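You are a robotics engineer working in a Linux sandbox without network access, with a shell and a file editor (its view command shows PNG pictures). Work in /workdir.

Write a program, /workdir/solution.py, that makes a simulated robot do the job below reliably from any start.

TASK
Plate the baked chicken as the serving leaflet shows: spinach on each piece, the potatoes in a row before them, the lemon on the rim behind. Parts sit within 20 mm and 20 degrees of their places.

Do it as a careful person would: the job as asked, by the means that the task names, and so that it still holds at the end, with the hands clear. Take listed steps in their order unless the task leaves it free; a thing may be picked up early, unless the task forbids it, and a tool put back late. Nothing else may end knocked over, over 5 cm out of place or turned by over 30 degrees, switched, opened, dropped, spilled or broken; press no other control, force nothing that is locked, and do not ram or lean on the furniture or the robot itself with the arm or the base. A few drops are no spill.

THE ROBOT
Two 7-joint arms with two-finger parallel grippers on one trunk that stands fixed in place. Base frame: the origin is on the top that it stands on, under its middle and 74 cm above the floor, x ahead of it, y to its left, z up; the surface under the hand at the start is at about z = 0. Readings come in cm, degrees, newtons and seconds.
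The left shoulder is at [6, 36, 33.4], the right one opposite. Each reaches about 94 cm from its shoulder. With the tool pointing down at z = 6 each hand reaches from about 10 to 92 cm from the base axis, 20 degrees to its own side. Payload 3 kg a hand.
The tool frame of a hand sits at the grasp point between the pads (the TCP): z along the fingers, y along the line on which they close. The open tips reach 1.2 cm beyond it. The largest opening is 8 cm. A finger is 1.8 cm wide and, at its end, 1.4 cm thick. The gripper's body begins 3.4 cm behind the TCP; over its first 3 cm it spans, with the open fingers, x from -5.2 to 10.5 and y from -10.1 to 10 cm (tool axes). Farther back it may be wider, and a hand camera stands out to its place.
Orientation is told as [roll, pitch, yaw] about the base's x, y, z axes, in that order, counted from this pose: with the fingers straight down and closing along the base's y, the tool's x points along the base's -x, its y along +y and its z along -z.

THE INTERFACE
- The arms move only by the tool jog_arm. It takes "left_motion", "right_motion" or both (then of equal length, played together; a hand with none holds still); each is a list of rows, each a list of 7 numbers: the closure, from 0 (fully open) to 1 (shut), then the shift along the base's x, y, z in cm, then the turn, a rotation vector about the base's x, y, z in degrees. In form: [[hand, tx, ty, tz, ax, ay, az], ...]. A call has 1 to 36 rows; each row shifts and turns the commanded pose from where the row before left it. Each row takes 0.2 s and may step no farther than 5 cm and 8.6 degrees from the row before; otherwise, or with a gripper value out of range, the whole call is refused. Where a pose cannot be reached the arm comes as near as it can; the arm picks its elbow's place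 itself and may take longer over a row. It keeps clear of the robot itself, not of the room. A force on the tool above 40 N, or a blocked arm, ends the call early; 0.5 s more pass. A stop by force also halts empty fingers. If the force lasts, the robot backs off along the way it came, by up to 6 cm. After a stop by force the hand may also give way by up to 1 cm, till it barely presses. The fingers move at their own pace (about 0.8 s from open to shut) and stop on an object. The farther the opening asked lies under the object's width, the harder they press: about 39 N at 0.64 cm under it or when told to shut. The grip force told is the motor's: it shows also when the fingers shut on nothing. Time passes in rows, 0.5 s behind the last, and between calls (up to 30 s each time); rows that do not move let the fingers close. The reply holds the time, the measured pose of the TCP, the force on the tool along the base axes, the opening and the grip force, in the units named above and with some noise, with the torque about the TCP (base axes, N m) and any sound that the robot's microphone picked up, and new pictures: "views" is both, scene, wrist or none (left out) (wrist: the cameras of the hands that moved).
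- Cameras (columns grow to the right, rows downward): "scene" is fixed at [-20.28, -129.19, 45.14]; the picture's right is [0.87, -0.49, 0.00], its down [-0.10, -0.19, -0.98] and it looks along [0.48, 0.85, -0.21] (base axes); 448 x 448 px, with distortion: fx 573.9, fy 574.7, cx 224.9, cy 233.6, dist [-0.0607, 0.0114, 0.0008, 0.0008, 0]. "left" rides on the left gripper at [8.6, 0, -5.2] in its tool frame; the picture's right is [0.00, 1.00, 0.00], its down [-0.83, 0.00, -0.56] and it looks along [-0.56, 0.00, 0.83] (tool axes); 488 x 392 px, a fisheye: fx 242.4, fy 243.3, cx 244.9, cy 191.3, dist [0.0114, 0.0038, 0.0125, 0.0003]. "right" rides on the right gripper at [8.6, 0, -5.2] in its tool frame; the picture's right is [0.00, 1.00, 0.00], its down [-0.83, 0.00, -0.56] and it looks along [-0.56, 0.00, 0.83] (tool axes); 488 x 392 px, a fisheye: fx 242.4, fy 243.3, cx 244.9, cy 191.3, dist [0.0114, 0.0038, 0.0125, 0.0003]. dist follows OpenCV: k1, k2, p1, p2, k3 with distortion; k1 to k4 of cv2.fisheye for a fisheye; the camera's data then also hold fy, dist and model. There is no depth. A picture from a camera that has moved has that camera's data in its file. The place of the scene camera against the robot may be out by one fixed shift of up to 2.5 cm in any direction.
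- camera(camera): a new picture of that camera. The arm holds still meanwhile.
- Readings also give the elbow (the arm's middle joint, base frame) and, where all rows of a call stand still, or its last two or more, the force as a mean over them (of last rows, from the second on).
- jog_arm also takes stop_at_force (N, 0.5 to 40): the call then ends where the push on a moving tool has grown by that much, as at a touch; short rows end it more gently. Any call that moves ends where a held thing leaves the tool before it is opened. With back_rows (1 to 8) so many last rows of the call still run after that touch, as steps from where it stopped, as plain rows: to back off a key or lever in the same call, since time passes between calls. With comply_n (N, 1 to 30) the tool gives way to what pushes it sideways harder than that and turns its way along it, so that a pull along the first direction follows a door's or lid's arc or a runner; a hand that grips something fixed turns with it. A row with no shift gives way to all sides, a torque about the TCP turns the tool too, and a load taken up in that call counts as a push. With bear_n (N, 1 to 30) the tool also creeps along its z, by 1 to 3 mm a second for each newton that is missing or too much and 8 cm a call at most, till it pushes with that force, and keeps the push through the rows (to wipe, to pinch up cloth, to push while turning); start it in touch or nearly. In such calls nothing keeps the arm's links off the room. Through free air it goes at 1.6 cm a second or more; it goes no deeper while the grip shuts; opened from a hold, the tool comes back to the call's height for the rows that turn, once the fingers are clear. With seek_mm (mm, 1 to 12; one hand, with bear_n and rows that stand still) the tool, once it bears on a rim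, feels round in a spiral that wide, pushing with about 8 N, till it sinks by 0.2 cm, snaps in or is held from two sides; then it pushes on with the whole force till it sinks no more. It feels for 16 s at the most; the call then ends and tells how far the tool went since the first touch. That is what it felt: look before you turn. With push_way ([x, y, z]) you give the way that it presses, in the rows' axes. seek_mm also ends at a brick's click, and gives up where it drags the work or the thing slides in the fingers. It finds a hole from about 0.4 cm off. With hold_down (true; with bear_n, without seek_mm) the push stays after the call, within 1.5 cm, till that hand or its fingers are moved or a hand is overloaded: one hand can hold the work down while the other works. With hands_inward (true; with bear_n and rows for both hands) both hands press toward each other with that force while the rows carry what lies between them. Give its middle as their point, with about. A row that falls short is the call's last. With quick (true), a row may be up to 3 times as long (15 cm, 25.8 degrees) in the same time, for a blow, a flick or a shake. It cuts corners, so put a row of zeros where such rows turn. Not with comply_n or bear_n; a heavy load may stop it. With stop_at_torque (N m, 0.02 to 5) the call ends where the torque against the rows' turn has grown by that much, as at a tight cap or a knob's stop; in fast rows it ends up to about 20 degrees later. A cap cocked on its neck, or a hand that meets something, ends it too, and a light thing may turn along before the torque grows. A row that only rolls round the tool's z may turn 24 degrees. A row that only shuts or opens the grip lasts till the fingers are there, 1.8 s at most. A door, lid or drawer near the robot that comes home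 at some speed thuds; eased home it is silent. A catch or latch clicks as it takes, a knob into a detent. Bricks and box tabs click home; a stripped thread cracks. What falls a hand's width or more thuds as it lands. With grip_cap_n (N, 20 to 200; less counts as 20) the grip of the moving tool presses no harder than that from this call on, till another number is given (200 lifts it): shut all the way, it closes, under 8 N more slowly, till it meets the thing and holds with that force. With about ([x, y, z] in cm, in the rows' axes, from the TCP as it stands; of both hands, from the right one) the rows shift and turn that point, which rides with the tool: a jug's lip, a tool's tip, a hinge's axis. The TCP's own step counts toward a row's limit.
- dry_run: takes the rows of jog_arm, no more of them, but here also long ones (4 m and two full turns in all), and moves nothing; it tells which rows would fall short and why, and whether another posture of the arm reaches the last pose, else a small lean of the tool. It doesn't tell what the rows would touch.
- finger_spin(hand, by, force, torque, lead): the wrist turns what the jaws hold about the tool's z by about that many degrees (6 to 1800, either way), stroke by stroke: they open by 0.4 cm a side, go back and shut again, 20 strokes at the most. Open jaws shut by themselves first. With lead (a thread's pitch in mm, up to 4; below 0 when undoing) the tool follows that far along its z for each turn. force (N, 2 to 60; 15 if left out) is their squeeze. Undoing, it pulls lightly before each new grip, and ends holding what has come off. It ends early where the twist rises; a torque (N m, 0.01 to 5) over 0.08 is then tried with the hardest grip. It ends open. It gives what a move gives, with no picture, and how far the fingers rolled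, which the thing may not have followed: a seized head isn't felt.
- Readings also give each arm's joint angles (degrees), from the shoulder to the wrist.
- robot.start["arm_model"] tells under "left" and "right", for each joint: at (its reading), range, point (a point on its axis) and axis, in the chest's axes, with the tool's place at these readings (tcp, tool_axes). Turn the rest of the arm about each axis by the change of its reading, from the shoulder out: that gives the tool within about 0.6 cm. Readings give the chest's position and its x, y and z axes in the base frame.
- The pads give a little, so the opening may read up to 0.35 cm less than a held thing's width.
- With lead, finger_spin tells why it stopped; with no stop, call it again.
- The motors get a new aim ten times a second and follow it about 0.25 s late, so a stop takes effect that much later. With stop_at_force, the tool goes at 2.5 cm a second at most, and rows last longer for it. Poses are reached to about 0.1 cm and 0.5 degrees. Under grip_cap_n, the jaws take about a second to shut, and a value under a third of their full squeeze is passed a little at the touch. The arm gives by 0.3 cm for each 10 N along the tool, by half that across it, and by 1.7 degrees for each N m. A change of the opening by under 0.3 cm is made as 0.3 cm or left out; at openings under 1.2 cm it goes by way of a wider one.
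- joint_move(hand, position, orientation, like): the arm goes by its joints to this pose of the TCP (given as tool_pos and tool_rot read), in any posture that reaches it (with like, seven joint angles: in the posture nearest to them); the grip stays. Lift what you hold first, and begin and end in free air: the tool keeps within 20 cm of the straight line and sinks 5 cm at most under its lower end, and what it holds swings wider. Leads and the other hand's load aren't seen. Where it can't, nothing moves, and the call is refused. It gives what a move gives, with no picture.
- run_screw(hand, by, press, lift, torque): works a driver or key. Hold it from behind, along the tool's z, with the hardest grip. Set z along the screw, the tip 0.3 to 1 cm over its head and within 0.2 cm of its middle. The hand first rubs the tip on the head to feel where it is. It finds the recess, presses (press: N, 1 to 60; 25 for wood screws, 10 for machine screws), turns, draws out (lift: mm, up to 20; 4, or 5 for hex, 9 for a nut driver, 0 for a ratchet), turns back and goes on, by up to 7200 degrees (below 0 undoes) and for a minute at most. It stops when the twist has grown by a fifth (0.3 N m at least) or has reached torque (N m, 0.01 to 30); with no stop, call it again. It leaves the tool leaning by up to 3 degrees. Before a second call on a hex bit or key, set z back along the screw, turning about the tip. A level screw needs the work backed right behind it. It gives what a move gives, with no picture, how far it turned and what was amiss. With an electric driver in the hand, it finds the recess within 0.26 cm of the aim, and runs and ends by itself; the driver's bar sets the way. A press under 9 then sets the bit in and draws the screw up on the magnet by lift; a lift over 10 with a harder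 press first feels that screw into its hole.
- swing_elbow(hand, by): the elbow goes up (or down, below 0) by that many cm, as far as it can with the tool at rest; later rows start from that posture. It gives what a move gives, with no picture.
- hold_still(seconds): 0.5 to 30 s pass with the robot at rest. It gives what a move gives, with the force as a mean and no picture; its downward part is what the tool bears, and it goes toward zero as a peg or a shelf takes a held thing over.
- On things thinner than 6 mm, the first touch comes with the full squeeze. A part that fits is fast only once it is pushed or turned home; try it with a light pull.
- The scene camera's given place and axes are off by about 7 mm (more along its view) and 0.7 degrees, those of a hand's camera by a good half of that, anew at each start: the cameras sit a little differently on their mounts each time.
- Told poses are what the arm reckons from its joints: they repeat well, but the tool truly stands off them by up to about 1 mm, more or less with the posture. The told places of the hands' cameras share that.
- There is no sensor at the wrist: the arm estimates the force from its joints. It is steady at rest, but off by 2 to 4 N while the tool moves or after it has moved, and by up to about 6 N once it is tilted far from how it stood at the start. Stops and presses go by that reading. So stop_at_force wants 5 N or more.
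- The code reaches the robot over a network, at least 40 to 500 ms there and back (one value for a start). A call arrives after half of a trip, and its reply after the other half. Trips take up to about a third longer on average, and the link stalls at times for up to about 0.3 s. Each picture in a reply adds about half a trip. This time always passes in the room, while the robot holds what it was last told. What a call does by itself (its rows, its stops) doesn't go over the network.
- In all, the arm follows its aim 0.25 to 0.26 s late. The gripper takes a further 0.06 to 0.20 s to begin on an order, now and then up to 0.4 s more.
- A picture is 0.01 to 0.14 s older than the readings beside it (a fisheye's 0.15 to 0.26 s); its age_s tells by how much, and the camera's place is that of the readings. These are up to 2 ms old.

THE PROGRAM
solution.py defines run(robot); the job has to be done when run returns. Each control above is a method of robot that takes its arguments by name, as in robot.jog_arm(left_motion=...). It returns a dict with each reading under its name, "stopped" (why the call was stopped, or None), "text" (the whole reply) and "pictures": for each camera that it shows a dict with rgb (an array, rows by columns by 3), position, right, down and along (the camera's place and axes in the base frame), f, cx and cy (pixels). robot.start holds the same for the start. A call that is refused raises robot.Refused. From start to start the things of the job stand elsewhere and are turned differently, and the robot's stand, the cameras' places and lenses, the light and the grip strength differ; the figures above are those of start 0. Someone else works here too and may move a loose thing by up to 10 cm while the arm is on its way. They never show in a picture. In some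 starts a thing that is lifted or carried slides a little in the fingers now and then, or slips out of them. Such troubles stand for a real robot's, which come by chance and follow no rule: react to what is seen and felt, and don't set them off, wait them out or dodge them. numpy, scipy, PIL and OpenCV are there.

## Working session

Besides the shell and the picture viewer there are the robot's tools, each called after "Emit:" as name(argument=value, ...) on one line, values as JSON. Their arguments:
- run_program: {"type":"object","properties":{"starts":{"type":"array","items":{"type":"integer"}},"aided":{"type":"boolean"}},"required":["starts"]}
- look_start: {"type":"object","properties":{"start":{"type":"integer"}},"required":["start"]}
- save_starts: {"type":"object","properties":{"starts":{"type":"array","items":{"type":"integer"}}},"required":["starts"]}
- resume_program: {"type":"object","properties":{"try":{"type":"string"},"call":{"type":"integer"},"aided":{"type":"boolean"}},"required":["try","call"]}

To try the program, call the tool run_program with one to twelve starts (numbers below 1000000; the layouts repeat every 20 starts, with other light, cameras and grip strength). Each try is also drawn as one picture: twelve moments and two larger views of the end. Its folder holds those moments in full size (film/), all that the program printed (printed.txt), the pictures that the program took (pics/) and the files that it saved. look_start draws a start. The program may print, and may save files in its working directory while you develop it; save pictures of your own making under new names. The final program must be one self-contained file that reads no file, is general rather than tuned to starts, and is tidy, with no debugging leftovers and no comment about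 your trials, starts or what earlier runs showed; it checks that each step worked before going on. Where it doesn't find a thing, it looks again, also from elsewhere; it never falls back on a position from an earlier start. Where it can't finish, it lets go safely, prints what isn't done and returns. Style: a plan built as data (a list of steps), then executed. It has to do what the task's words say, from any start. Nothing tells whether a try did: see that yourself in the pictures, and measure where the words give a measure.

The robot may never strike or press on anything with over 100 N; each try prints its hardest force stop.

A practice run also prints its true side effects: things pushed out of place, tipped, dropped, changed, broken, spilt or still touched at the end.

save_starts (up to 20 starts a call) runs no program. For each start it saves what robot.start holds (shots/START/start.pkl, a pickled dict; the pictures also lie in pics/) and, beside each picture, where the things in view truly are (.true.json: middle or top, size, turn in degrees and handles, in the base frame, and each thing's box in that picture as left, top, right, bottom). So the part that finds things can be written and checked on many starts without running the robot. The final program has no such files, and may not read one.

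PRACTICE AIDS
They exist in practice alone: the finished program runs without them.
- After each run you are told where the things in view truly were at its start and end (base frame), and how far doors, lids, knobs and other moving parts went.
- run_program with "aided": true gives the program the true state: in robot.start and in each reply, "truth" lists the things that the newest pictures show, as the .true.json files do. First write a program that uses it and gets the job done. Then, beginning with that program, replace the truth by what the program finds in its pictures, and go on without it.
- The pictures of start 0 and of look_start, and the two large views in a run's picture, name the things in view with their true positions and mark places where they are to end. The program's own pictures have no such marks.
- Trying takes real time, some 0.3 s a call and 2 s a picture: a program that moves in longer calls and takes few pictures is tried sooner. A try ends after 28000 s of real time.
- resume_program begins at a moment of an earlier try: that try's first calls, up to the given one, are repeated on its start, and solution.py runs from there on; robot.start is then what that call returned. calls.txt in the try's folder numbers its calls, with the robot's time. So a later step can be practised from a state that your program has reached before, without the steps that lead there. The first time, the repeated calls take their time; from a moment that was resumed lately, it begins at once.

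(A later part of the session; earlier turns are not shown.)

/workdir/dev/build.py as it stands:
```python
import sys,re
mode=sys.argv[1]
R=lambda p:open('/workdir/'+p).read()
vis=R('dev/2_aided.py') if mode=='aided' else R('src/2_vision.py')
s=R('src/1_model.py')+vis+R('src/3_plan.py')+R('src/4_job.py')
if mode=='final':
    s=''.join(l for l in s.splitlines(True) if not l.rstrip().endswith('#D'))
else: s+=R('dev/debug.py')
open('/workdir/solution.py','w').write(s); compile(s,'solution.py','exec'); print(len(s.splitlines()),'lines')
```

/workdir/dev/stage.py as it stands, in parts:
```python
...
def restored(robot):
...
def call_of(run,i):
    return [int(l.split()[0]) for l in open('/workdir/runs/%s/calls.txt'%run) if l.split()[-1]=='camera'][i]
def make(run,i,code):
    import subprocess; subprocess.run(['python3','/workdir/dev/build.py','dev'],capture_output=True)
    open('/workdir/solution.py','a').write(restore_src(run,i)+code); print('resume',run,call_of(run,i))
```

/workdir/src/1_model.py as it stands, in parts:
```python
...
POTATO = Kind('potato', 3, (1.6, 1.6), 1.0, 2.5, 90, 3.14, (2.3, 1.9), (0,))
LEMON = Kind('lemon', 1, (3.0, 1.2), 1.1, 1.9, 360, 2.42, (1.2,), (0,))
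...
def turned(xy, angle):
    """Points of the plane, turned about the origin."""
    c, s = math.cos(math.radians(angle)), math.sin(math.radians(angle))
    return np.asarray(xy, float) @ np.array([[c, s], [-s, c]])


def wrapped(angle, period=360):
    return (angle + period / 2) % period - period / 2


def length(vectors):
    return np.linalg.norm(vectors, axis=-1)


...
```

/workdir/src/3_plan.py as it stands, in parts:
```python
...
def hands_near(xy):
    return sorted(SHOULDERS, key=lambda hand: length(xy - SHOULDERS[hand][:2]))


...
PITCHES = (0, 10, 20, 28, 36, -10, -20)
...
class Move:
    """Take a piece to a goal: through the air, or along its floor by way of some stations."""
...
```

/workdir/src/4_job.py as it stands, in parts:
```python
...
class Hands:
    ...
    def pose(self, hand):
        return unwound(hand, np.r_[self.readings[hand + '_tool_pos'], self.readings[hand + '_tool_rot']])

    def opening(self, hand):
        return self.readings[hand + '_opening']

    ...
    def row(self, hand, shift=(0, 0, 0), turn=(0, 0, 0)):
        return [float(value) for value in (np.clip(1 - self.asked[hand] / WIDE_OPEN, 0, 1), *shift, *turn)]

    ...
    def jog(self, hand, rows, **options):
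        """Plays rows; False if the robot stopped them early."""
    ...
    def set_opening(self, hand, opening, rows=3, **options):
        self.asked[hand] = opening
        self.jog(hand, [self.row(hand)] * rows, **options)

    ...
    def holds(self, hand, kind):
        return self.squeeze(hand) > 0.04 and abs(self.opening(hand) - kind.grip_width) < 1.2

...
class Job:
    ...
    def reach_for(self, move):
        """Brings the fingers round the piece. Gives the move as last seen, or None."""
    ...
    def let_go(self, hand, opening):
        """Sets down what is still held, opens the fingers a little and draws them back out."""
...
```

View /workdir/dev/v.png

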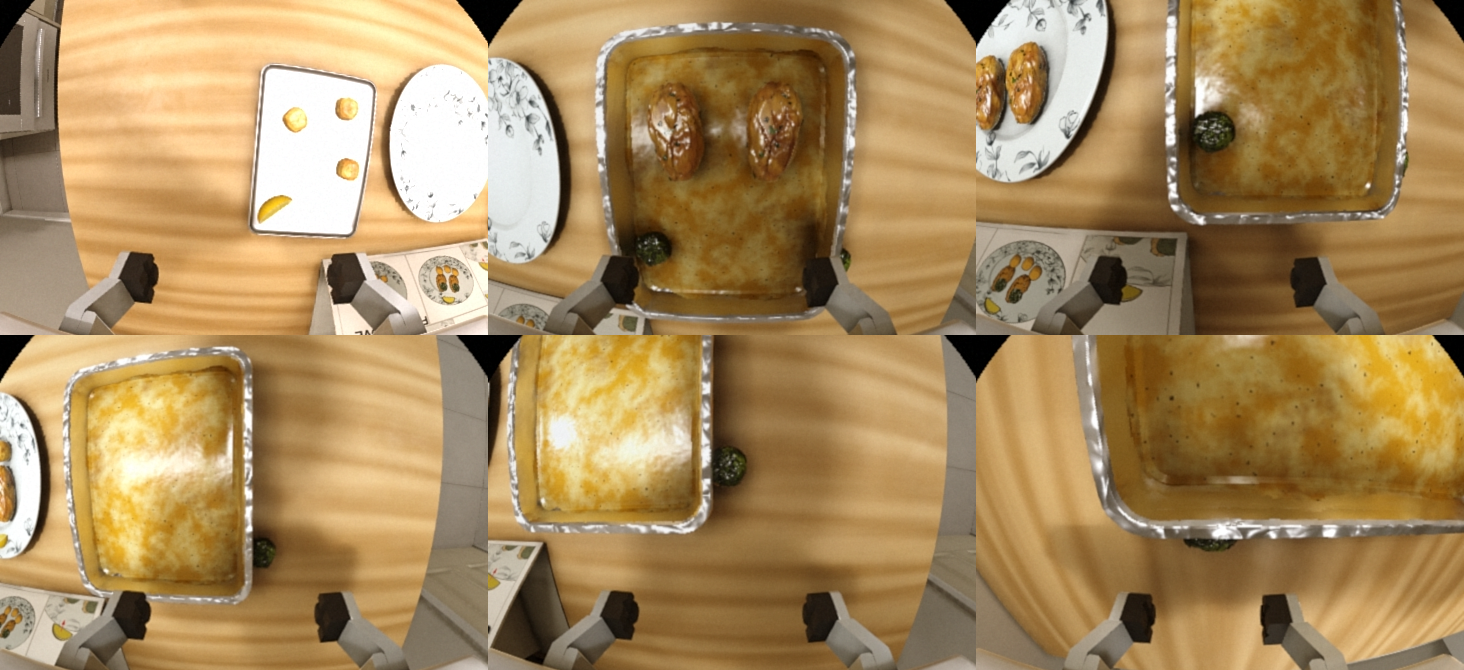

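```bash
cd /workdir && cat > dev/pst2.py <<'E'
import glob,re,numpy as np,sys
R={}
for d in sorted(glob.glob('runs/*/log.txt')):
    if int(d[5:8])<int(sys.argv[1]): continue
    L=open(d).read().splitlines(); fm=[float(l.split()[1]) for l in L if l.startswith('fmax')]
    if len(fm)<2: continue
    for l in L:
        m=re.match(r'^(.*?) (left|right) pinch +(slide )?\[(.*?)\]',l)
        if m: hand=m[2]; P=list(map(float,m[4].split()))
        m=re.match(r'pinch (\w+) ([\d.]+) ([\d.]+)/([\d.]+)',l)
        if m and float(m[4])>1: R.setdefault(m[1],[]).append((int(d.split('start')[1].split('/')[0]),fm[hand=='right'],float(m[2]),float(m[3]),float(m[4]),P[4],P[2]))
for k,v in R.items():
    v=np.array(v); F=v[:,4]; w=v[:,2]+F*(0.64/v[:,1]+0.02); print(k,len(v))
    for p,z in sorted({(a,b) for a,b in v[:,5:7]}):
        s=(v[:,5]==p)&(v[:,6]==z); print('  pitch',p,'z',z,' '.join('%.2f'%x for x in sorted(w[s])))
    if k=='potato':
        for st in sorted(set(v[:,0])):
            s=v[:,0]==st; print('   ',int(st),'Fm %.0f'%v[s,1][0],' '.join('%.2f(p%d %.1fN g%.2f)'%(a,b,c,g) for a,b,c,g in zip(w[s],v[s,5],F[s],v[s,3]-v[s,2])))
E
python3 dev/pst2.py 28; cat runs/041_start76/printed.txt runs/042_start76/printed.txt; sed -n '/^def run/,$p' runs/041_start76/solution.py | tail -25
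```

```text
chicken 46
  pitch 0.0 z 2.6 4.51 4.53 4.57 4.58 4.58 4.60 4.63 4.64 4.68 4.70 4.71
  pitch 10.0 z 2.6 4.48 4.51 4.56 4.57 4.57 4.59 4.59 4.60 4.60 4.65 4.66 4.71
  pitch 10.0 z 2.9 4.51 4.56 4.57 4.60
  pitch 20.0 z 2.6 4.53 4.56 4.56 4.57 4.60 4.61 4.61 4.61 4.64 4.66 4.68 4.68 4.69 4.70 4.71
  pitch 20.0 z 2.9 4.63 4.64 4.67
  pitch 28.0 z 2.6 4.56
spinach 48
  pitch 0.0 z 2.0 3.36 3.41 3.42 3.42 3.44 3.46 3.46 3.46 3.47 3.47 3.48 3.48 3.50 3.50 3.51 3.52 3.53 3.54 3.55 3.55 3.55 3.55 3.56 3.56 3.56 3.57 3.57 3.58 3.60 3.60 3.60 3.60 3.61 3.61 3.62 3.62 3.62 3.64 3.64 3.65 3.65 3.66 3.66 3.67 3.72
  pitch 0.0 z 2.3 3.57
  pitch 10.0 z 2.3 3.53
  pitch 20.0 z 2.3 3.36
potato 65
  pitch 0.0 z 2.7 2.63 3.00 3.04 3.04 3.05 3.06 3.10 3.13 3.14 3.14 3.17 3.18 3.18 3.18 3.19 3.23 3.59
  pitch 10.0 z 2.7 3.04 3.04 3.04 3.06 3.08 3.08 3.09 3.09 3.10 3.14 3.14 3.15 3.16 3.19 3.20
  pitch 20.0 z 2.3 3.23
  pitch 20.0 z 2.7 3.02 3.05 3.06 3.09 3.12 3.13 3.13 3.13 3.14 3.14 3.14 3.14 3.14 3.15 3.15 3.16 3.16 3.19 3.20 3.22
  pitch 28.0 z 2.3 3.14
  pitch 28.0 z 2.7 3.01 3.03 3.07 3.15 3.16 3.16 3.18 3.21
  pitch 36.0 z 2.7 3.18 3.22 3.26
    60 Fm 18 3.19(p10 6.0N g0.14) 3.16(p10 5.6N g0.14) 3.10(p0 4.5N g0.17)
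    61 Fm 26 3.09(p20 6.8N g0.19) 3.09(p10 6.7N g0.19) 3.13(p0 7.6N g0.16)
    62 Fm 23 3.18(p36 7.8N g0.13) 3.14(p20 6.9N g0.13) 3.14(p10 6.9N g0.13) 3.22(p36 8.4N g0.13) 3.13(p20 6.6N g0.13) 3.14(p10 6.7N g0.13)
    63 Fm 22 3.14(p20 6.5N g0.18) 3.14(p20 6.5N g0.18) 3.26(p36 8.9N g0.18) 3.16(p28 6.9N g0.18)
    64 Fm 27 3.15(p28 8.5N g0.12) 3.05(p20 6.2N g0.17) 3.06(p10 6.4N g0.16)
    65 Fm 27 3.21(p28 10.0N g0.15) 3.23(p20 10.4N g0.18) 3.20(p10 9.6N g0.15)
    66 Fm 25 3.22(p20 9.1N g0.14) 3.16(p28 7.8N g0.17) 3.17(p0 8.1N g0.14)
    67 Fm 20 3.12(p20 5.5N g0.17) 3.05(p0 4.2N g0.19) 3.04(p0 4.0N g0.19)
    68 Fm 15 3.20(p20 5.4N g0.14) 3.10(p10 3.9N g0.14) 3.19(p0 5.3N g0.11)
    69 Fm 32 3.03(p28 7.0N g0.22) 3.02(p20 6.7N g0.22) 3.07(p28 7.9N g0.19)
    70 Fm 24 3.06(p20 5.5N g0.18) 3.13(p20 7.0N g0.16) 3.09(p10 6.2N g0.14)
    71 Fm 27 3.15(p20 8.4N g0.13) 3.16(p20 8.7N g0.13) 3.23(p0 10.3N g0.13)
    72 Fm 34 3.14(p0 10.5N g0.20) 3.06(p0 8.5N g0.22) 3.04(p0 8.1N g0.21)
    73 Fm 30 3.18(p0 10.0N g0.16) 3.18(p0 10.2N g0.16) 3.18(p0 10.2N g0.16)
    74 Fm 22 3.01(p28 4.2N g0.20) 3.14(p20 6.8N g0.16) 3.08(p10 5.5N g0.19)
    75 Fm 26 3.18(p28 8.8N g0.13) 3.14(p28 7.9N g0.17) 3.19(p20 9.0N g0.13)
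    76 Fm 31 3.04(p10 7.2N g0.13) 3.14(p20 9.7N g0.15) 3.59(p0 20.8N g-0.43) 2.63(p0 4.4N g0.05)
    77 Fm 20 3.15(p20 6.2N g0.16) 3.13(p20 5.9N g0.16) 3.08(p10 4.9N g0.16)
    78 Fm 26 3.04(p10 5.6N g0.19) 3.04(p10 5.5N g0.15) 3.00(p0 4.7N g0.19)
    79 Fm 22 3.16(p20 6.9N g0.14) 3.15(p10 6.7N g0.14) 3.14(p0 6.4N g0.14)
lemon 24
  pitch 0.0 z 1.6 2.21 2.34 2.34 2.36 2.37 2.38 2.39 2.39 2.40 2.40 2.41 2.43 2.44 2.45 2.45 2.47 2.47 2.47 2.48 2.48 2.48 2.49 2.52 2.53
0  2.68:2.29/22.6S 2.68:2.72/0.0 2.60:2.63/0.1 2.60:2.63/0.0 2.52:2.52/0.0 2.52:2.52/0.0 2.46:2.45/1.0 2.40:2.41/2.3S 2.34:2.39/3.0 2.28:2.00/27.6S 2.22:2.25/2.0 2.16:1.91/29.2S
10  2.68:2.38/3.0S 2.68:2.68/0.0 2.60:2.59/1.4 2.60:2.59/0.8 2.52:2.54/1.7 2.52:2.52/0.0 2.46:2.45/1.2 2.40:2.41/2.0S 2.34:2.39/3.2 2.28:2.02/27.7S 2.22:2.25/1.5 2.16:1.93/29.6S
20  2.68:2.84/11.6 2.68:2.83/9.7 2.60:2.75/12.5 2.60:2.75/13.3 2.52:2.74/12.4 2.52:2.70/14.5 2.46:2.66/13.0 2.40:2.61/13.8 2.34:2.56/19.7 2.28:2.54/20.0 2.22:2.47/19.2 2.16:2.36/16.5
(0.3, 3) JS JS 10 11 18 | 3 -4S 8 15 16 | -8 -4S 8 11 16 | 1 2 -3S 10 12 | -3 5 -8 JS 9 |
(0.3, 8) 3 JS 8 11 16 | 3 -4S 10 15 18 | 4 -4 8 10 18 | -3 0 4 40S 11 | 3 2 2 -1S 12 |
(0.3, 1) 3 JS 10 10 18 | -6 -2 10 15 20 | 3 -2S 10 10 18 | -5 3 -7 2 3S | -3 5 -8 JS 11 |
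(0.9, 3) 3 -2S 10 10 16 | -8 -2S 10 10 20 | 3 JS 4 4S 16 | 4 2 2 JS 12 | -3 5 -8 -1S 12 |
    print(' '.join(o),'| pics',len(_SHOTS),'cpu %.0f'%_tm.process_time(),{k:sum(l.startswith(k) for l in _LOG) for k in ('stop','jump','lost','gone','no','miss','dry','back','untwist','cal') if any(l.startswith(k) for l in _LOG)})

def restored(robot):
    job=Job(robot); sc=job.scene
    job.cameras={h:Camera(*c) for h,c in {'left': ((-0.299127900764847, -0.021056104447032004, -0.714834005570983, 0.10383988730187345, -0.17538414761941137, -0.21412446758911682), (1.0458263158798218, 0.9794111251831055, 0.9738231301307678)), 'right': ((0.06138312340060794, -0.4760455153155547, 0.6091423996410745, 0.05942096797818063, -0.07586295020764468, -0.1093974583527287), (1.056093454360962, 0.980527937412262, 0.9612571001052856))}.items()}
    job.hands.strength=dict(zip(('left','right'),[31.1, 31.2]))
    D={'plate': ([35.06613141000385, -8.357244616085827], 1.0), 'pan': ([37.191137845875346, 21.541559667659506], 0.0), 'tray': ([37.50059615324925, -35.20675311325334], 2.5)}
    sc.dishes={d:Spot(np.array(D[d.name][0]),D[d.name][1]) for d in (PLATE,PAN,TRAY)}
    L=([52.766597352383364, -6.812024481119218], 0.0); sc.leaflet=Spot(np.array(L[0]),L[1])
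    K={k.name:k for k in KINDS}
    for k,xy,yaw in [('chicken', [37.72593098913473, -11.859597666994711], 1.0), ('chicken', [37.805509384717475, -4.860648570415612], 1.0), ('lemon', [46.396046063271214, -35.75610659654147], 303.0), ('potato', [32.74922680540523, -38.62524145570293], 45.0), ('potato', [29.427627322354034, -34.735780518957206], 5.0), ('potato', [36.99152674083619, -31.96345765603668], 0.0), ('spinach', [37.425930989134734, -11.759597666994711], 1.0), ('spinach', [37.20550938471747, -5.260648570415612], 1.0)]: sc.foods.append(sc.resting(K[k],xy,yaw))
    job.active='right'; job.hands.asked[job.active]=7.96
    job.laid={st for st in PLAN if sc.served(st,*PLACED)}
    return job

def run(robot):
    job=restored(robot); H=job.hands; h='right'; sc=job.scene
    for k,f in enumerate(sorted([f for f in sc.foods if f.kind is POTATO],key=lambda f:-f.xy[0])):
        c=[q for p in PITCHES for q in job.planner.holds(h,f,'pinch',p)]
        m=job.reach_for(Move(f,f,c[0][2]))
        if not m: continue
        o=''
        for w in (2.68,2.68,2.6,2.6,2.52,2.52,2.46,2.40,2.34,2.28,2.22,2.16):
            H.set_opening(h,3.4); H.set_opening(h,w,8); o+=' %.2f:%.2f/%.1f%s'%(w,H.opening(h),H.readings[h+'_grip_force'],'S'*bool(H.readings['stopped']))
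        print(m.hold.pitch,o); job.let_go(h,4.2)
```

```bash
cd /workdir && grep -rh "left the tool" runs/*/printed.txt runs/*/calls.txt 2>/dev/null | cut -c1-400 | sort | uniq -c | sort -rn | head -5; head -3 runs/041_start76/calls.txt; grep -n "\[3[0-4] " runs/040_start76/log.txt | cut -c1-60; grep -c . runs/041_start76/calls.txt; ls runs/041_start76; python3 - <<'E'
import sys; sys.path.insert(0,'dev')
from stage import call_of
print([ (i,call_of('040_start76',i)) for i in (30,33,41)])
E
```

```text
      5 STOP stopped in row 2 (right hand): the held thing left the tool; the commanded pose is now the measured one
      3 STOP stopped in row 3 (right hand): the held thing left the tool; the commanded pose is now the measured one
      1 [38.08, -28.96, 2.02] 1.71 26.7 [1.7, 2.1, 5.7] stopped in row 3 (right hand): the held thing left the tool; the commanded pose is now the measured one
1 3.5 s jog_arm
2 5.9 s jog_arm
3 8.1 s jog_arm
63:  [30 serve r t=218.7] [-6, -5, 9, 154, 2, 50, 1]
66:  [31 reach_for r t=222.2] [-3, -3, 12, 167, 4, 36, 1]
68:  [32 perform r t=227.4] [-3, -14, 10, 154, 5, 60, 3]
70:  [33 serve r t=230.4] [-6, -5, 8, 154, 1, 50, 0]
73:  [34 reach_for r t=235.0] [-10, -6, 4, 172, 20, 22, 24]
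256
calls.txt
film
film.png
pics
printed.txt
solution.py
[(30, 145), (33, 157), (41, 203)]
```

```bash
cd /workdir && cat > dev/exp_pot.py <<'E'
import sys; sys.path.insert(0,'/workdir/dev')
from stage import make
make('040_start76',33,'''
def run(robot):
    job=restored(robot); H=job.hands; h='right'; sc=job.scene
    def tr():
        p=H.pose(h); t=min([t for t in robot.camera(camera=h)['truth'] if 'potato' in t['name']],key=lambda t:length(np.array(t['centre'][:2])-p[:2]))
        return '(%%.2f %%.2f z%%.2f %%.0f|%%s)'%%(*turned(np.array(t['centre'][:2])-p[:2],-p[5]),t['centre'][2],wrapped(t['yaw']-p[5],90),np.round(t['size'],2).tolist())
    def so(w,n=3,**o):
        H.set_opening(h,w,n,**o); return '%%.2f:%%.2f/%%.1f%%s'%%(w,H.opening(h),H.readings[h+'_grip_force'],'S'*bool(H.readings['stopped']))
    for k,f in enumerate(sorted([f for f in sc.foods if f.kind is POTATO],key=lambda f:-f.xy[0])):
        c=[q[2] for p in PITCHES for q in job.planner.holds(h,f,'pinch',p) if q[2].height==%s]
        m=job.reach_for(Move(f,f,c[0]))
        if not m: continue
        print(m.hold.pitch,'%%.2f'%%H.pose(h)[2],%s); job.let_go(h,4.2)
'''%(sys.argv[1],sys.argv[2]))
E
python3 dev/exp_pot.py 2.3 "tr(),so(3.4),tr(),so(2.68,8),tr()"
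```

```text
resume 040_start76 157
```

Emit:
resume_program(try="040_start76", call=157, aided=true)

```text
start 76: the program ran to its end; ended at 281 s after 42 calls; force stops 0; side effects: pl potato2 broken; picture: runs/043_start76/film.png
truly, at the start (base frame, cm): flowered serving plate middle [35.1, -8.4, 1.1], turned -89.0 degrees; baked chicken piece middle [32.3, 25.7, 1.7], turned -7.0 degrees; creamed spinach clump middle [40.4, 27.3, 1.3], turned 87.0 degrees; baked chicken piece middle [32.3, 17.3, 1.7], turned 7.0 degrees; creamed spinach clump middle [44.9, 18.1, 1.3], turned -87.0 degrees; roast potato middle [30.0, -31.8, 1.7], turned -87.0 degrees; roast potato middle [32.8, -38.7, 1.7], turned -47.0 degrees; roast potato middle [37.0, -32.0, 1.7], turned -7.0 degrees; lemon wedge middle [46.3, -35.7, 1.3], turned -57.0 degrees; serving leaflet middle [62.3, -7.0, 13.3], turned -90.0 degrees; small foil-lined pan middle [37.3, 21.5, 1.8], turned -90.0 degrees; steel tray middle [37.1, -35.0, 0.6], turned -87.0 degrees
truly, at the end (base frame, cm): flowered serving plate middle [35.1, -8.4, 1.1], turned -89.0 degrees; baked chicken piece middle [37.8, -11.8, 2.0], turned 1.0 degrees; creamed spinach clump middle [37.5, -11.7, 4.2], turned 89.0 degrees; baked chicken piece middle [37.8, -4.9, 2.0], turned 1.0 degrees; creamed spinach clump middle [37.3, -5.3, 4.2], turned -85.0 degrees; roast potato middle [29.4, -34.7, 1.7], turned -87.0 degrees; roast potato middle [32.7, -38.7, 1.7], turned -47.0 degrees; roast potato middle [37.0, -31.9, 1.7], turned -7.0 degrees; lemon wedge middle [46.3, -35.7, 1.3], turned -57.0 degrees; steel tray middle [37.1, -35.0, 0.6], turned -87.0 degrees; serving leaflet middle [62.3, -7.0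, 13.3], turned -90.0 degrees
0 2.69 (0.12 -0.09 z1.70 -7|[3.2, 3.2, 2.5]) 3.40:3.37/0.1 (0.12 -0.09 z1.70 -7|[3.2, 3.2, 2.5]) 2.68:2.65/1.0S (0.12 0.01 z1.70 -7|[3.2, 3.2, 2.5])
10 2.81 (0.07 0.04 z1.70 -7|[3.2, 3.2, 2.5]) 3.40:3.38/0.0 (0.07 0.04 z1.70 -7|[3.2, 3.2, 2.5]) 2.68:2.79/11.2 (-0.01 -0.03 z1.70 -7|[3.2, 3.2, 2.5])
20 2.72 (0.00 -0.08 z1.70 -2|[3.2, 3.2, 2.5]) 3.40:3.38/0.0 (0.00 -0.08 z1.70 -2|[3.2, 3.2, 2.5]) 2.68:2.83/8.8 (0.01 0.02 z1.70 -2|[3.2, 3.2, 2.5])
```

```bash
cd /workdir && python3 dev/exp_pot.py 1.9 "so(3.4),so(2.68,8),so(3.4),so(2.68,8),so(3.4),so(2.68,8),so(3.4),so(2.68,8),so(3.4),so(2.75,8),so(3.4),so(2.75,8)"
```

```text
resume 040_start76 157
```

Emit:
resume_program(try="040_start76", call=157)

```text
start 76: the program ran to its end; ended at 334 s after 63 calls; force stops 0; side effects: pl potato0 broken; pl potato1 broken; pl potato2 broken; picture: runs/044_start76/film.png
truly, at the start (base frame, cm): flowered serving plate middle [35.1, -8.4, 1.1], turned -89.0 degrees; baked chicken piece middle [32.3, 25.7, 1.7], turned -7.0 degrees; creamed spinach clump middle [40.4, 27.3, 1.3], turned 87.0 degrees; baked chicken piece middle [32.3, 17.3, 1.7], turned 7.0 degrees; creamed spinach clump middle [44.9, 18.1, 1.3], turned -87.0 degrees; roast potato middle [30.0, -31.8, 1.7], turned -87.0 degrees; roast potato middle [32.8, -38.7, 1.7], turned -47.0 degrees; roast potato middle [37.0, -32.0, 1.7], turned -7.0 degrees; lemon wedge middle [46.3, -35.7, 1.3], turned -57.0 degrees; serving leaflet middle [62.3, -7.0, 13.3], turned -90.0 degrees; small foil-lined pan middle [37.3, 21.5, 1.8], turned -90.0 degrees; steel tray middle [37.1, -35.0, 0.6], turned -87.0 degrees
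truly, at the end (base frame, cm): flowered serving plate middle [35.1, -8.4, 1.1], turned -89.0 degrees; baked chicken piece middle [37.8, -11.8, 2.0], turned 1.0 degrees; creamed spinach clump middle [37.5, -11.7, 4.2], turned 89.0 degrees; baked chicken piece middle [37.8, -4.9, 2.0], turned 1.0 degrees; creamed spinach clump middle [37.3, -5.3, 4.2], turned -85.0 degrees; roast potato middle [29.4, -34.7, 1.7], turned -87.0 degrees; roast potato middle [32.8, -38.6, 1.7], turned -47.0 degrees; roast potato middle [37.0, -32.0, 1.7], turned -8.0 degrees; lemon wedge middle [46.3, -35.7, 1.3], turned -57.0 degrees; steel tray middle [37.1, -35.0, 0.6], turned -87.0 degrees; serving leaflet middle [62.3, -7.0, 13.3], turned -90.0 degrees
0 2.32 3.40:3.37/0.2 2.68:2.27/21.5S 3.40:3.42/0.1 2.68:2.72/0.0 3.40:3.42/0.0 2.68:2.72/0.1 3.40:3.42/0.1 2.68:2.72/0.1 3.40:3.42/0.1 2.75:2.72/0.2 3.40:3.42/0.0 2.75:2.72/0.1
10 2.28 3.40:3.42/0.0 2.68:2.39/3.2S 3.40:3.42/0.0 2.68:2.72/0.1 3.40:3.42/0.1 2.68:2.72/0.2 3.40:3.42/0.0 2.68:2.72/0.1 3.40:3.42/0.0 2.75:2.72/0.0 3.40:3.42/0.0 2.75:2.72/0.1
20 2.32 3.40:3.42/0.1 2.68:2.30/23.5S 3.40:3.40/0.2 2.68:2.70/0.1 3.40:3.40/0.1 2.68:2.70/0.0 3.40:3.40/0.1 2.68:2.70/0.0 3.40:3.40/0.2 2.75:2.70/0.1 3.40:3.40/0.1 2.75:2.70/0.0
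```

```bash
cd /workdir && python3 dev/exp_pot.py 1.9 "*[so(3.4) and so(w,3) for w in (2.86,2.86,2.82,2.82,2.76,2.76,2.70,2.70,2.64,2.58,2.5)]"
```

```text
resume 040_start76 157
```

Emit:
resume_program(try="040_start76", call=157)

```text
start 76: the program ran to its end; ended at 370 s after 93 calls; force stops 0; side effects: pl potato0 broken; pl potato1 broken; pl potato2 broken; picture: runs/045_start76/film.png
truly, at the start (base frame, cm): flowered serving plate middle [35.1, -8.4, 1.1], turned -89.0 degrees; baked chicken piece middle [32.3, 25.7, 1.7], turned -7.0 degrees; creamed spinach clump middle [40.4, 27.3, 1.3], turned 87.0 degrees; baked chicken piece middle [32.3, 17.3, 1.7], turned 7.0 degrees; creamed spinach clump middle [44.9, 18.1, 1.3], turned -87.0 degrees; roast potato middle [30.0, -31.8, 1.7], turned -87.0 degrees; roast potato middle [32.8, -38.7, 1.7], turned -47.0 degrees; roast potato middle [37.0, -32.0, 1.7], turned -7.0 degrees; lemon wedge middle [46.3, -35.7, 1.3], turned -57.0 degrees; serving leaflet middle [62.3, -7.0, 13.3], turned -90.0 degrees; small foil-lined pan middle [37.3, 21.5, 1.8], turned -90.0 degrees; steel tray middle [37.1, -35.0, 0.6], turned -87.0 degrees
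truly, at the end (base frame, cm): flowered serving plate middle [35.1, -8.4, 1.1], turned -89.0 degrees; baked chicken piece middle [37.8, -11.8, 2.0], turned 1.0 degrees; creamed spinach clump middle [37.5, -11.7, 4.2], turned 89.0 degrees; baked chicken piece middle [37.8, -4.9, 2.0], turned 1.0 degrees; creamed spinach clump middle [37.3, -5.3, 4.2], turned -85.0 degrees; roast potato middle [29.4, -34.7, 1.7], turned -87.0 degrees; roast potato middle [32.8, -38.6, 1.7], turned -47.0 degrees; roast potato middle [37.0, -32.0, 1.7], turned -8.0 degrees; lemon wedge middle [46.3, -35.7, 1.3], turned -57.0 degrees; steel tray middle [37.1, -35.0, 0.6], turned -87.0 degrees; serving leaflet middle [62.3, -7.0, 13.3], turned -90.0 degrees
0 2.30 2.86:2.36/19.9S 2.86:2.88/0.0 2.82:2.77/0.1 2.82:2.77/0.0 2.76:2.77/0.0 2.76:2.77/0.0 2.70:2.68/0.8 2.70:2.68/0.1 2.64:2.68/0.1 2.58:2.50/6.5 2.50:2.12/24.2S
10 2.35 2.86:2.50/3.5S 2.86:2.90/0.1 2.82:2.79/0.0 2.82:2.79/0.0 2.76:2.79/0.0 2.76:2.79/0.1 2.70:2.70/0.2 2.70:2.72/0.5 2.64:2.65/1.7 2.58:2.63/2.8 2.50:2.54/6.7
20 2.32 2.86:2.99/6.2 2.86:2.41/21.6S 2.82:2.81/0.2 2.82:2.81/0.1 2.76:2.81/0.1 2.76:2.81/0.0 2.70:2.74/1.0 2.70:2.75/0.7 2.64:2.57/5.7 2.58:2.59/0.1S 2.50:2.41/6.5
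```

```bash
cd /workdir && python3 - <<'E'
s=open('dev/exp_pot.py').read()
s=s.replace("    for k,f in enum","""    def mv(w,d=0.03,**o):
        H.asked[h]=w; H.jog(h,[H.row(h,(0,0,d))],**o); a='%%.2f:%%.2f/%%.1f%%s'%%(w,H.opening(h),H.readings[h+'_grip_force'],'S'*bool(H.readings['stopped']))
        H.readings=robot.hold_still(seconds=0.6); return a+'>%%.2f/%%.1f%%s'%%(H.opening(h),H.readings[h+'_grip_force'],'S'*bool(H.readings['stopped']))
    for k,f in enum""")
open('dev/exp_pot.py','w').write(s)
E
python3 dev/exp_pot.py 1.9 "*[so(4.4) and mv(w,d) for w,d in ((2.76,.03),(2.76,-.03),(2.76,.06),(2.76,-.06),(2.68,.03))]"
```

```text
resume 040_start76 157
```

Emit:
resume_program(try="040_start76", call=157)

```text
start 76: the program ran to its end; ended at 328 s after 72 calls; force stops 0; side effects: pl potato2 broken; picture: runs/046_start76/film.png
truly, at the start (base frame, cm): flowered serving plate middle [35.1, -8.4, 1.1], turned -89.0 degrees; baked chicken piece middle [32.3, 25.7, 1.7], turned -7.0 degrees; creamed spinach clump middle [40.4, 27.3, 1.3], turned 87.0 degrees; baked chicken piece middle [32.3, 17.3, 1.7], turned 7.0 degrees; creamed spinach clump middle [44.9, 18.1, 1.3], turned -87.0 degrees; roast potato middle [30.0, -31.8, 1.7], turned -87.0 degrees; roast potato middle [32.8, -38.7, 1.7], turned -47.0 degrees; roast potato middle [37.0, -32.0, 1.7], turned -7.0 degrees; lemon wedge middle [46.3, -35.7, 1.3], turned -57.0 degrees; serving leaflet middle [62.3, -7.0, 13.3], turned -90.0 degrees; small foil-lined pan middle [37.3, 21.5, 1.8], turned -90.0 degrees; steel tray middle [37.1, -35.0, 0.6], turned -87.0 degrees
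truly, at the end (base frame, cm): flowered serving plate middle [35.1, -8.4, 1.1], turned -89.0 degrees; baked chicken piece middle [37.8, -11.8, 2.0], turned 1.0 degrees; creamed spinach clump middle [37.5, -11.7, 4.2], turned 89.0 degrees; baked chicken piece middle [37.8, -4.9, 2.0], turned 1.0 degrees; creamed spinach clump middle [37.3, -5.3, 4.2], turned -85.0 degrees; roast potato middle [29.4, -34.7, 1.7], turned -87.0 degrees; roast potato middle [32.8, -38.6, 1.7], turned -48.0 degrees; roast potato middle [37.0, -32.0, 1.7], turned -8.0 degrees; lemon wedge middle [46.3, -35.7, 1.3], turned -57.0 degrees; steel tray middle [37.1, -35.0, 0.6], turned -87.0 degrees; serving leaflet middle [62.3, -7.0, 13.3], turned -90.0 degrees
0 2.31 2.76:2.36/23.5S>2.77/0.1 2.76:2.77/0.1>2.77/0.1 2.76:2.77/0.0>2.77/0.0 2.76:2.77/0.1>2.77/0.1 2.68:2.66/0.0>2.66/0.1
10 2.35 2.76:2.88/8.9>2.88/9.1 2.76:2.86/10.0>2.86/10.3 2.76:2.86/8.0>2.86/8.5 2.76:2.86/8.4>2.86/8.5 2.68:2.84/9.5>2.84/9.7
20 2.38 2.76:2.93/9.3>2.93/9.9 2.76:2.92/10.8>2.92/10.9 2.76:2.92/10.9>2.92/10.3 2.76:2.90/10.2>2.90/9.6 2.68:2.84/13.9>2.84/14.4
```

```bash
cd /workdir && python3 dev/exp_pot.py 1.9 "*[so(3.4,grip_cap_n=20) and so(w,3,grip_cap_n=20) for w in (2.76,2.76,2.76,2.68)]"
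```

```text
resume 040_start76 157
```

Emit:
resume_program(try="040_start76", call=157)

```text
start 76: the program ran to its end; ended at 305 s after 51 calls; force stops 0; side effects: none; picture: runs/047_start76/film.png
truly, at the start (base frame, cm): flowered serving plate middle [35.1, -8.4, 1.1], turned -89.0 degrees; baked chicken piece middle [32.3, 25.7, 1.7], turned -7.0 degrees; creamed spinach clump middle [40.4, 27.3, 1.3], turned 87.0 degrees; baked chicken piece middle [32.3, 17.3, 1.7], turned 7.0 degrees; creamed spinach clump middle [44.9, 18.1, 1.3], turned -87.0 degrees; roast potato middle [30.0, -31.8, 1.7], turned -87.0 degrees; roast potato middle [32.8, -38.7, 1.7], turned -47.0 degrees; roast potato middle [37.0, -32.0, 1.7], turned -7.0 degrees; lemon wedge middle [46.3, -35.7, 1.3], turned -57.0 degrees; serving leaflet middle [62.3, -7.0, 13.3], turned -90.0 degrees; small foil-lined pan middle [37.3, 21.5, 1.8], turned -90.0 degrees; steel tray middle [37.1, -35.0, 0.6], turned -87.0 degrees
truly, at the end (base frame, cm): flowered serving plate middle [35.1, -8.4, 1.1], turned -89.0 degrees; baked chicken piece middle [37.8, -11.8, 2.0], turned 1.0 degrees; creamed spinach clump middle [37.5, -11.7, 4.2], turned 89.0 degrees; baked chicken piece middle [37.8, -4.9, 2.0], turned 1.0 degrees; creamed spinach clump middle [37.3, -5.3, 4.2], turned -85.0 degrees; roast potato middle [29.4, -34.7, 1.7], turned -87.0 degrees; roast potato middle [32.8, -38.6, 1.7], turned -48.0 degrees; roast potato middle [37.0, -32.0, 1.7], turned -8.0 degrees; lemon wedge middle [46.3, -35.7, 1.3], turned -57.0 degrees; steel tray middle [37.1, -35.0, 0.6], turned -87.0 degrees; serving leaflet middle [62.3, -7.0, 13.3], turned -90.0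 degrees
0 2.31 2.76:2.92/10.2 2.76:2.90/11.8 2.76:2.92/11.1 2.68:2.84/13.2
10 2.34 2.76:2.90/11.1 2.76:2.92/9.4 2.76:2.88/11.2 2.68:2.86/13.3
20 2.33 2.76:2.92/11.2 2.76:2.90/12.1 2.76:2.92/10.9 2.68:2.84/12.6
```

```bash
cd /workdir && python3 dev/exp_pot.py 1.9 "*[so(3.6,grip_cap_n=20) and so(w,3) for w in ((3.1,3.0,2.95,2.9,2.85,2.76),(2.76,2.68,2.6,2.52),(2.76,0.0,2.76))[k]]"
```

```text
resume 040_start76 157
```

Emit:
resume_program(try="040_start76", call=157)

```text
start 76: the program ran to its end; ended at 307 s after 53 calls; force stops 0; side effects: pl potato2 broken; picture: runs/048_start76/film.png
truly, at the start (base frame, cm): flowered serving plate middle [35.1, -8.4, 1.1], turned -89.0 degrees; baked chicken piece middle [32.3, 25.7, 1.7], turned -7.0 degrees; creamed spinach clump middle [40.4, 27.3, 1.3], turned 87.0 degrees; baked chicken piece middle [32.3, 17.3, 1.7], turned 7.0 degrees; creamed spinach clump middle [44.9, 18.1, 1.3], turned -87.0 degrees; roast potato middle [30.0, -31.8, 1.7], turned -87.0 degrees; roast potato middle [32.8, -38.7, 1.7], turned -47.0 degrees; roast potato middle [37.0, -32.0, 1.7], turned -7.0 degrees; lemon wedge middle [46.3, -35.7, 1.3], turned -57.0 degrees; serving leaflet middle [62.3, -7.0, 13.3], turned -90.0 degrees; small foil-lined pan middle [37.3, 21.5, 1.8], turned -90.0 degrees; steel tray middle [37.1, -35.0, 0.6], turned -87.0 degrees
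truly, at the end (base frame, cm): flowered serving plate middle [35.1, -8.4, 1.1], turned -89.0 degrees; baked chicken piece middle [37.8, -11.8, 2.0], turned 1.0 degrees; creamed spinach clump middle [37.5, -11.7, 4.2], turned 89.0 degrees; baked chicken piece middle [37.8, -4.9, 2.0], turned 1.0 degrees; creamed spinach clump middle [37.3, -5.3, 4.2], turned -85.0 degrees; roast potato middle [29.4, -34.7, 1.7], turned -87.0 degrees; roast potato middle [32.8, -38.6, 1.7], turned -47.0 degrees; roast potato middle [37.0, -32.0, 1.7], turned -8.0 degrees; lemon wedge middle [46.3, -35.7, 1.3], turned -57.0 degrees; steel tray middle [37.1, -35.0, 0.6], turned -87.0 degrees; serving leaflet middle [62.3, -7.0, 13.3], turned -90.0 degrees
0 2.26 3.10:3.11/1.9 3.00:2.48/18.4S 2.95:2.93/0.1 2.90:2.84/0.1 2.85:2.84/0.2 2.76:2.77/0.3
10 2.31 2.76:2.92/9.8 2.68:2.86/12.2 2.60:2.77/14.4 2.52:2.74/15.2
20 2.28 2.76:2.92/10.3 0.00:2.68/17.4 2.76:2.81/7.2
```

```bash
cd /workdir && cat > dev/exp_cap.py <<'E'
import sys; sys.path.insert(0,'/workdir/dev')
from stage import make
make('040_start76',14,'''
def run(robot):
    job=restored(robot); H=job.hands; sc=job.scene
    def so(w,n=3,**o):
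        H.set_opening(h,w,n,**o); return '%.2f:%.2f/%.1f%s'%(w,H.opening(h),H.readings[h+'_grip_force'],'S'*bool(H.readings['stopped']))
    for f in sorted([f for f in sc.foods if f.kind is not LEMON],key=lambda f:-f.xy[1]):
        h=hands_near(f.xy)[0]; W=f.kind.grip_width
        c=[q[2] for p in PITCHES for q in job.planner.holds(h,f,'pinch',p)]
        m=c and job.reach_for(Move(f,f,c[0]))
        if not m: continue
        print(f.kind.name,m.hold.pitch,so(W+.25,grip_cap_n=20),so(W-.42),so(0.0,6),so(W+.25),so(W-.42)); job.let_go(h,W+1)
''')
E
python3 dev/exp_cap.py
```

```text
resume 040_start76 52
```

Emit:
resume_program(try="040_start76", call=52)

```text
start 76: the program ran to its end; ended at 224 s after 88 calls; force stops 0; side effects: pl potato1 broken; pl potato2 broken; picture: runs/049_start76/film.png
truly, at the start (base frame, cm): flowered serving plate middle [35.1, -8.4, 1.1], turned -89.0 degrees; baked chicken piece middle [32.3, 25.7, 1.7], turned -7.0 degrees; creamed spinach clump middle [40.4, 27.3, 1.3], turned 87.0 degrees; baked chicken piece middle [32.3, 17.3, 1.7], turned 7.0 degrees; creamed spinach clump middle [44.9, 18.1, 1.3], turned -87.0 degrees; roast potato middle [30.0, -31.8, 1.7], turned -87.0 degrees; roast potato middle [32.8, -38.7, 1.7], turned -47.0 degrees; roast potato middle [37.0, -32.0, 1.7], turned -7.0 degrees; lemon wedge middle [46.3, -35.7, 1.3], turned -57.0 degrees; serving leaflet middle [62.3, -7.0, 13.3], turned -90.0 degrees; small foil-lined pan middle [37.3, 21.5, 1.8], turned -90.0 degrees; steel tray middle [37.1, -35.0, 0.6], turned -87.0 degrees
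truly, at the end (base frame, cm): flowered serving plate middle [35.1, -8.4, 1.1], turned -89.0 degrees; baked chicken piece middle [32.3, 25.5, 1.7], turned -7.0 degrees; creamed spinach clump middle [40.4, 27.3, 1.3], turned 87.0 degrees; baked chicken piece middle [32.3, 17.2, 1.7], turned 7.0 degrees; creamed spinach clump middle [44.9, 18.1, 1.3], turned -87.0 degrees; roast potato middle [29.4, -34.8, 1.7], turned -87.0 degrees; roast potato middle [32.8, -38.6, 1.7], turned -47.0 degrees; roast potato middle [37.0, -31.9, 1.7], turned -7.0 degrees; lemon wedge middle [46.3, -35.7, 1.3], turned -57.0 degrees; steel tray middle [37.1, -35.0, 0.6], turned -87.0 degrees; serving leaflet middle [62.3, -7.0, 13.3], turned -90.0 degrees
spinach 0 3.73:3.65/0.0 3.06:3.28/17.4 0.00:3.28/18.1 3.73:3.67/0.0 3.06:3.28/18.3
chicken 10 4.83:4.79/0.2 4.16:4.34/12.4 0.00:4.28/17.9 4.83:4.79/0.0 4.16:4.34/12.9
spinach 0 3.73:3.76/0.3 3.06:3.29/16.4 0.00:3.28/19.3 3.73:3.76/0.0 3.06:3.29/16.6
chicken 0 4.83:4.99/0.1 4.16:4.30/12.7 0.00:4.27/18.1 4.83:4.86/0.0 4.16:4.34/11.3
potato 0 3.39:3.56/0.1 2.72:2.88/13.5 0.00:2.63/17.0 3.39:3.42/0.1 2.72:2.32/22.7S
potato 10 3.39:3.29/0.2 2.72:2.88/10.6 0.00:2.56/17.8 3.39:3.37/0.1 2.72:2.72/5.2S
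```

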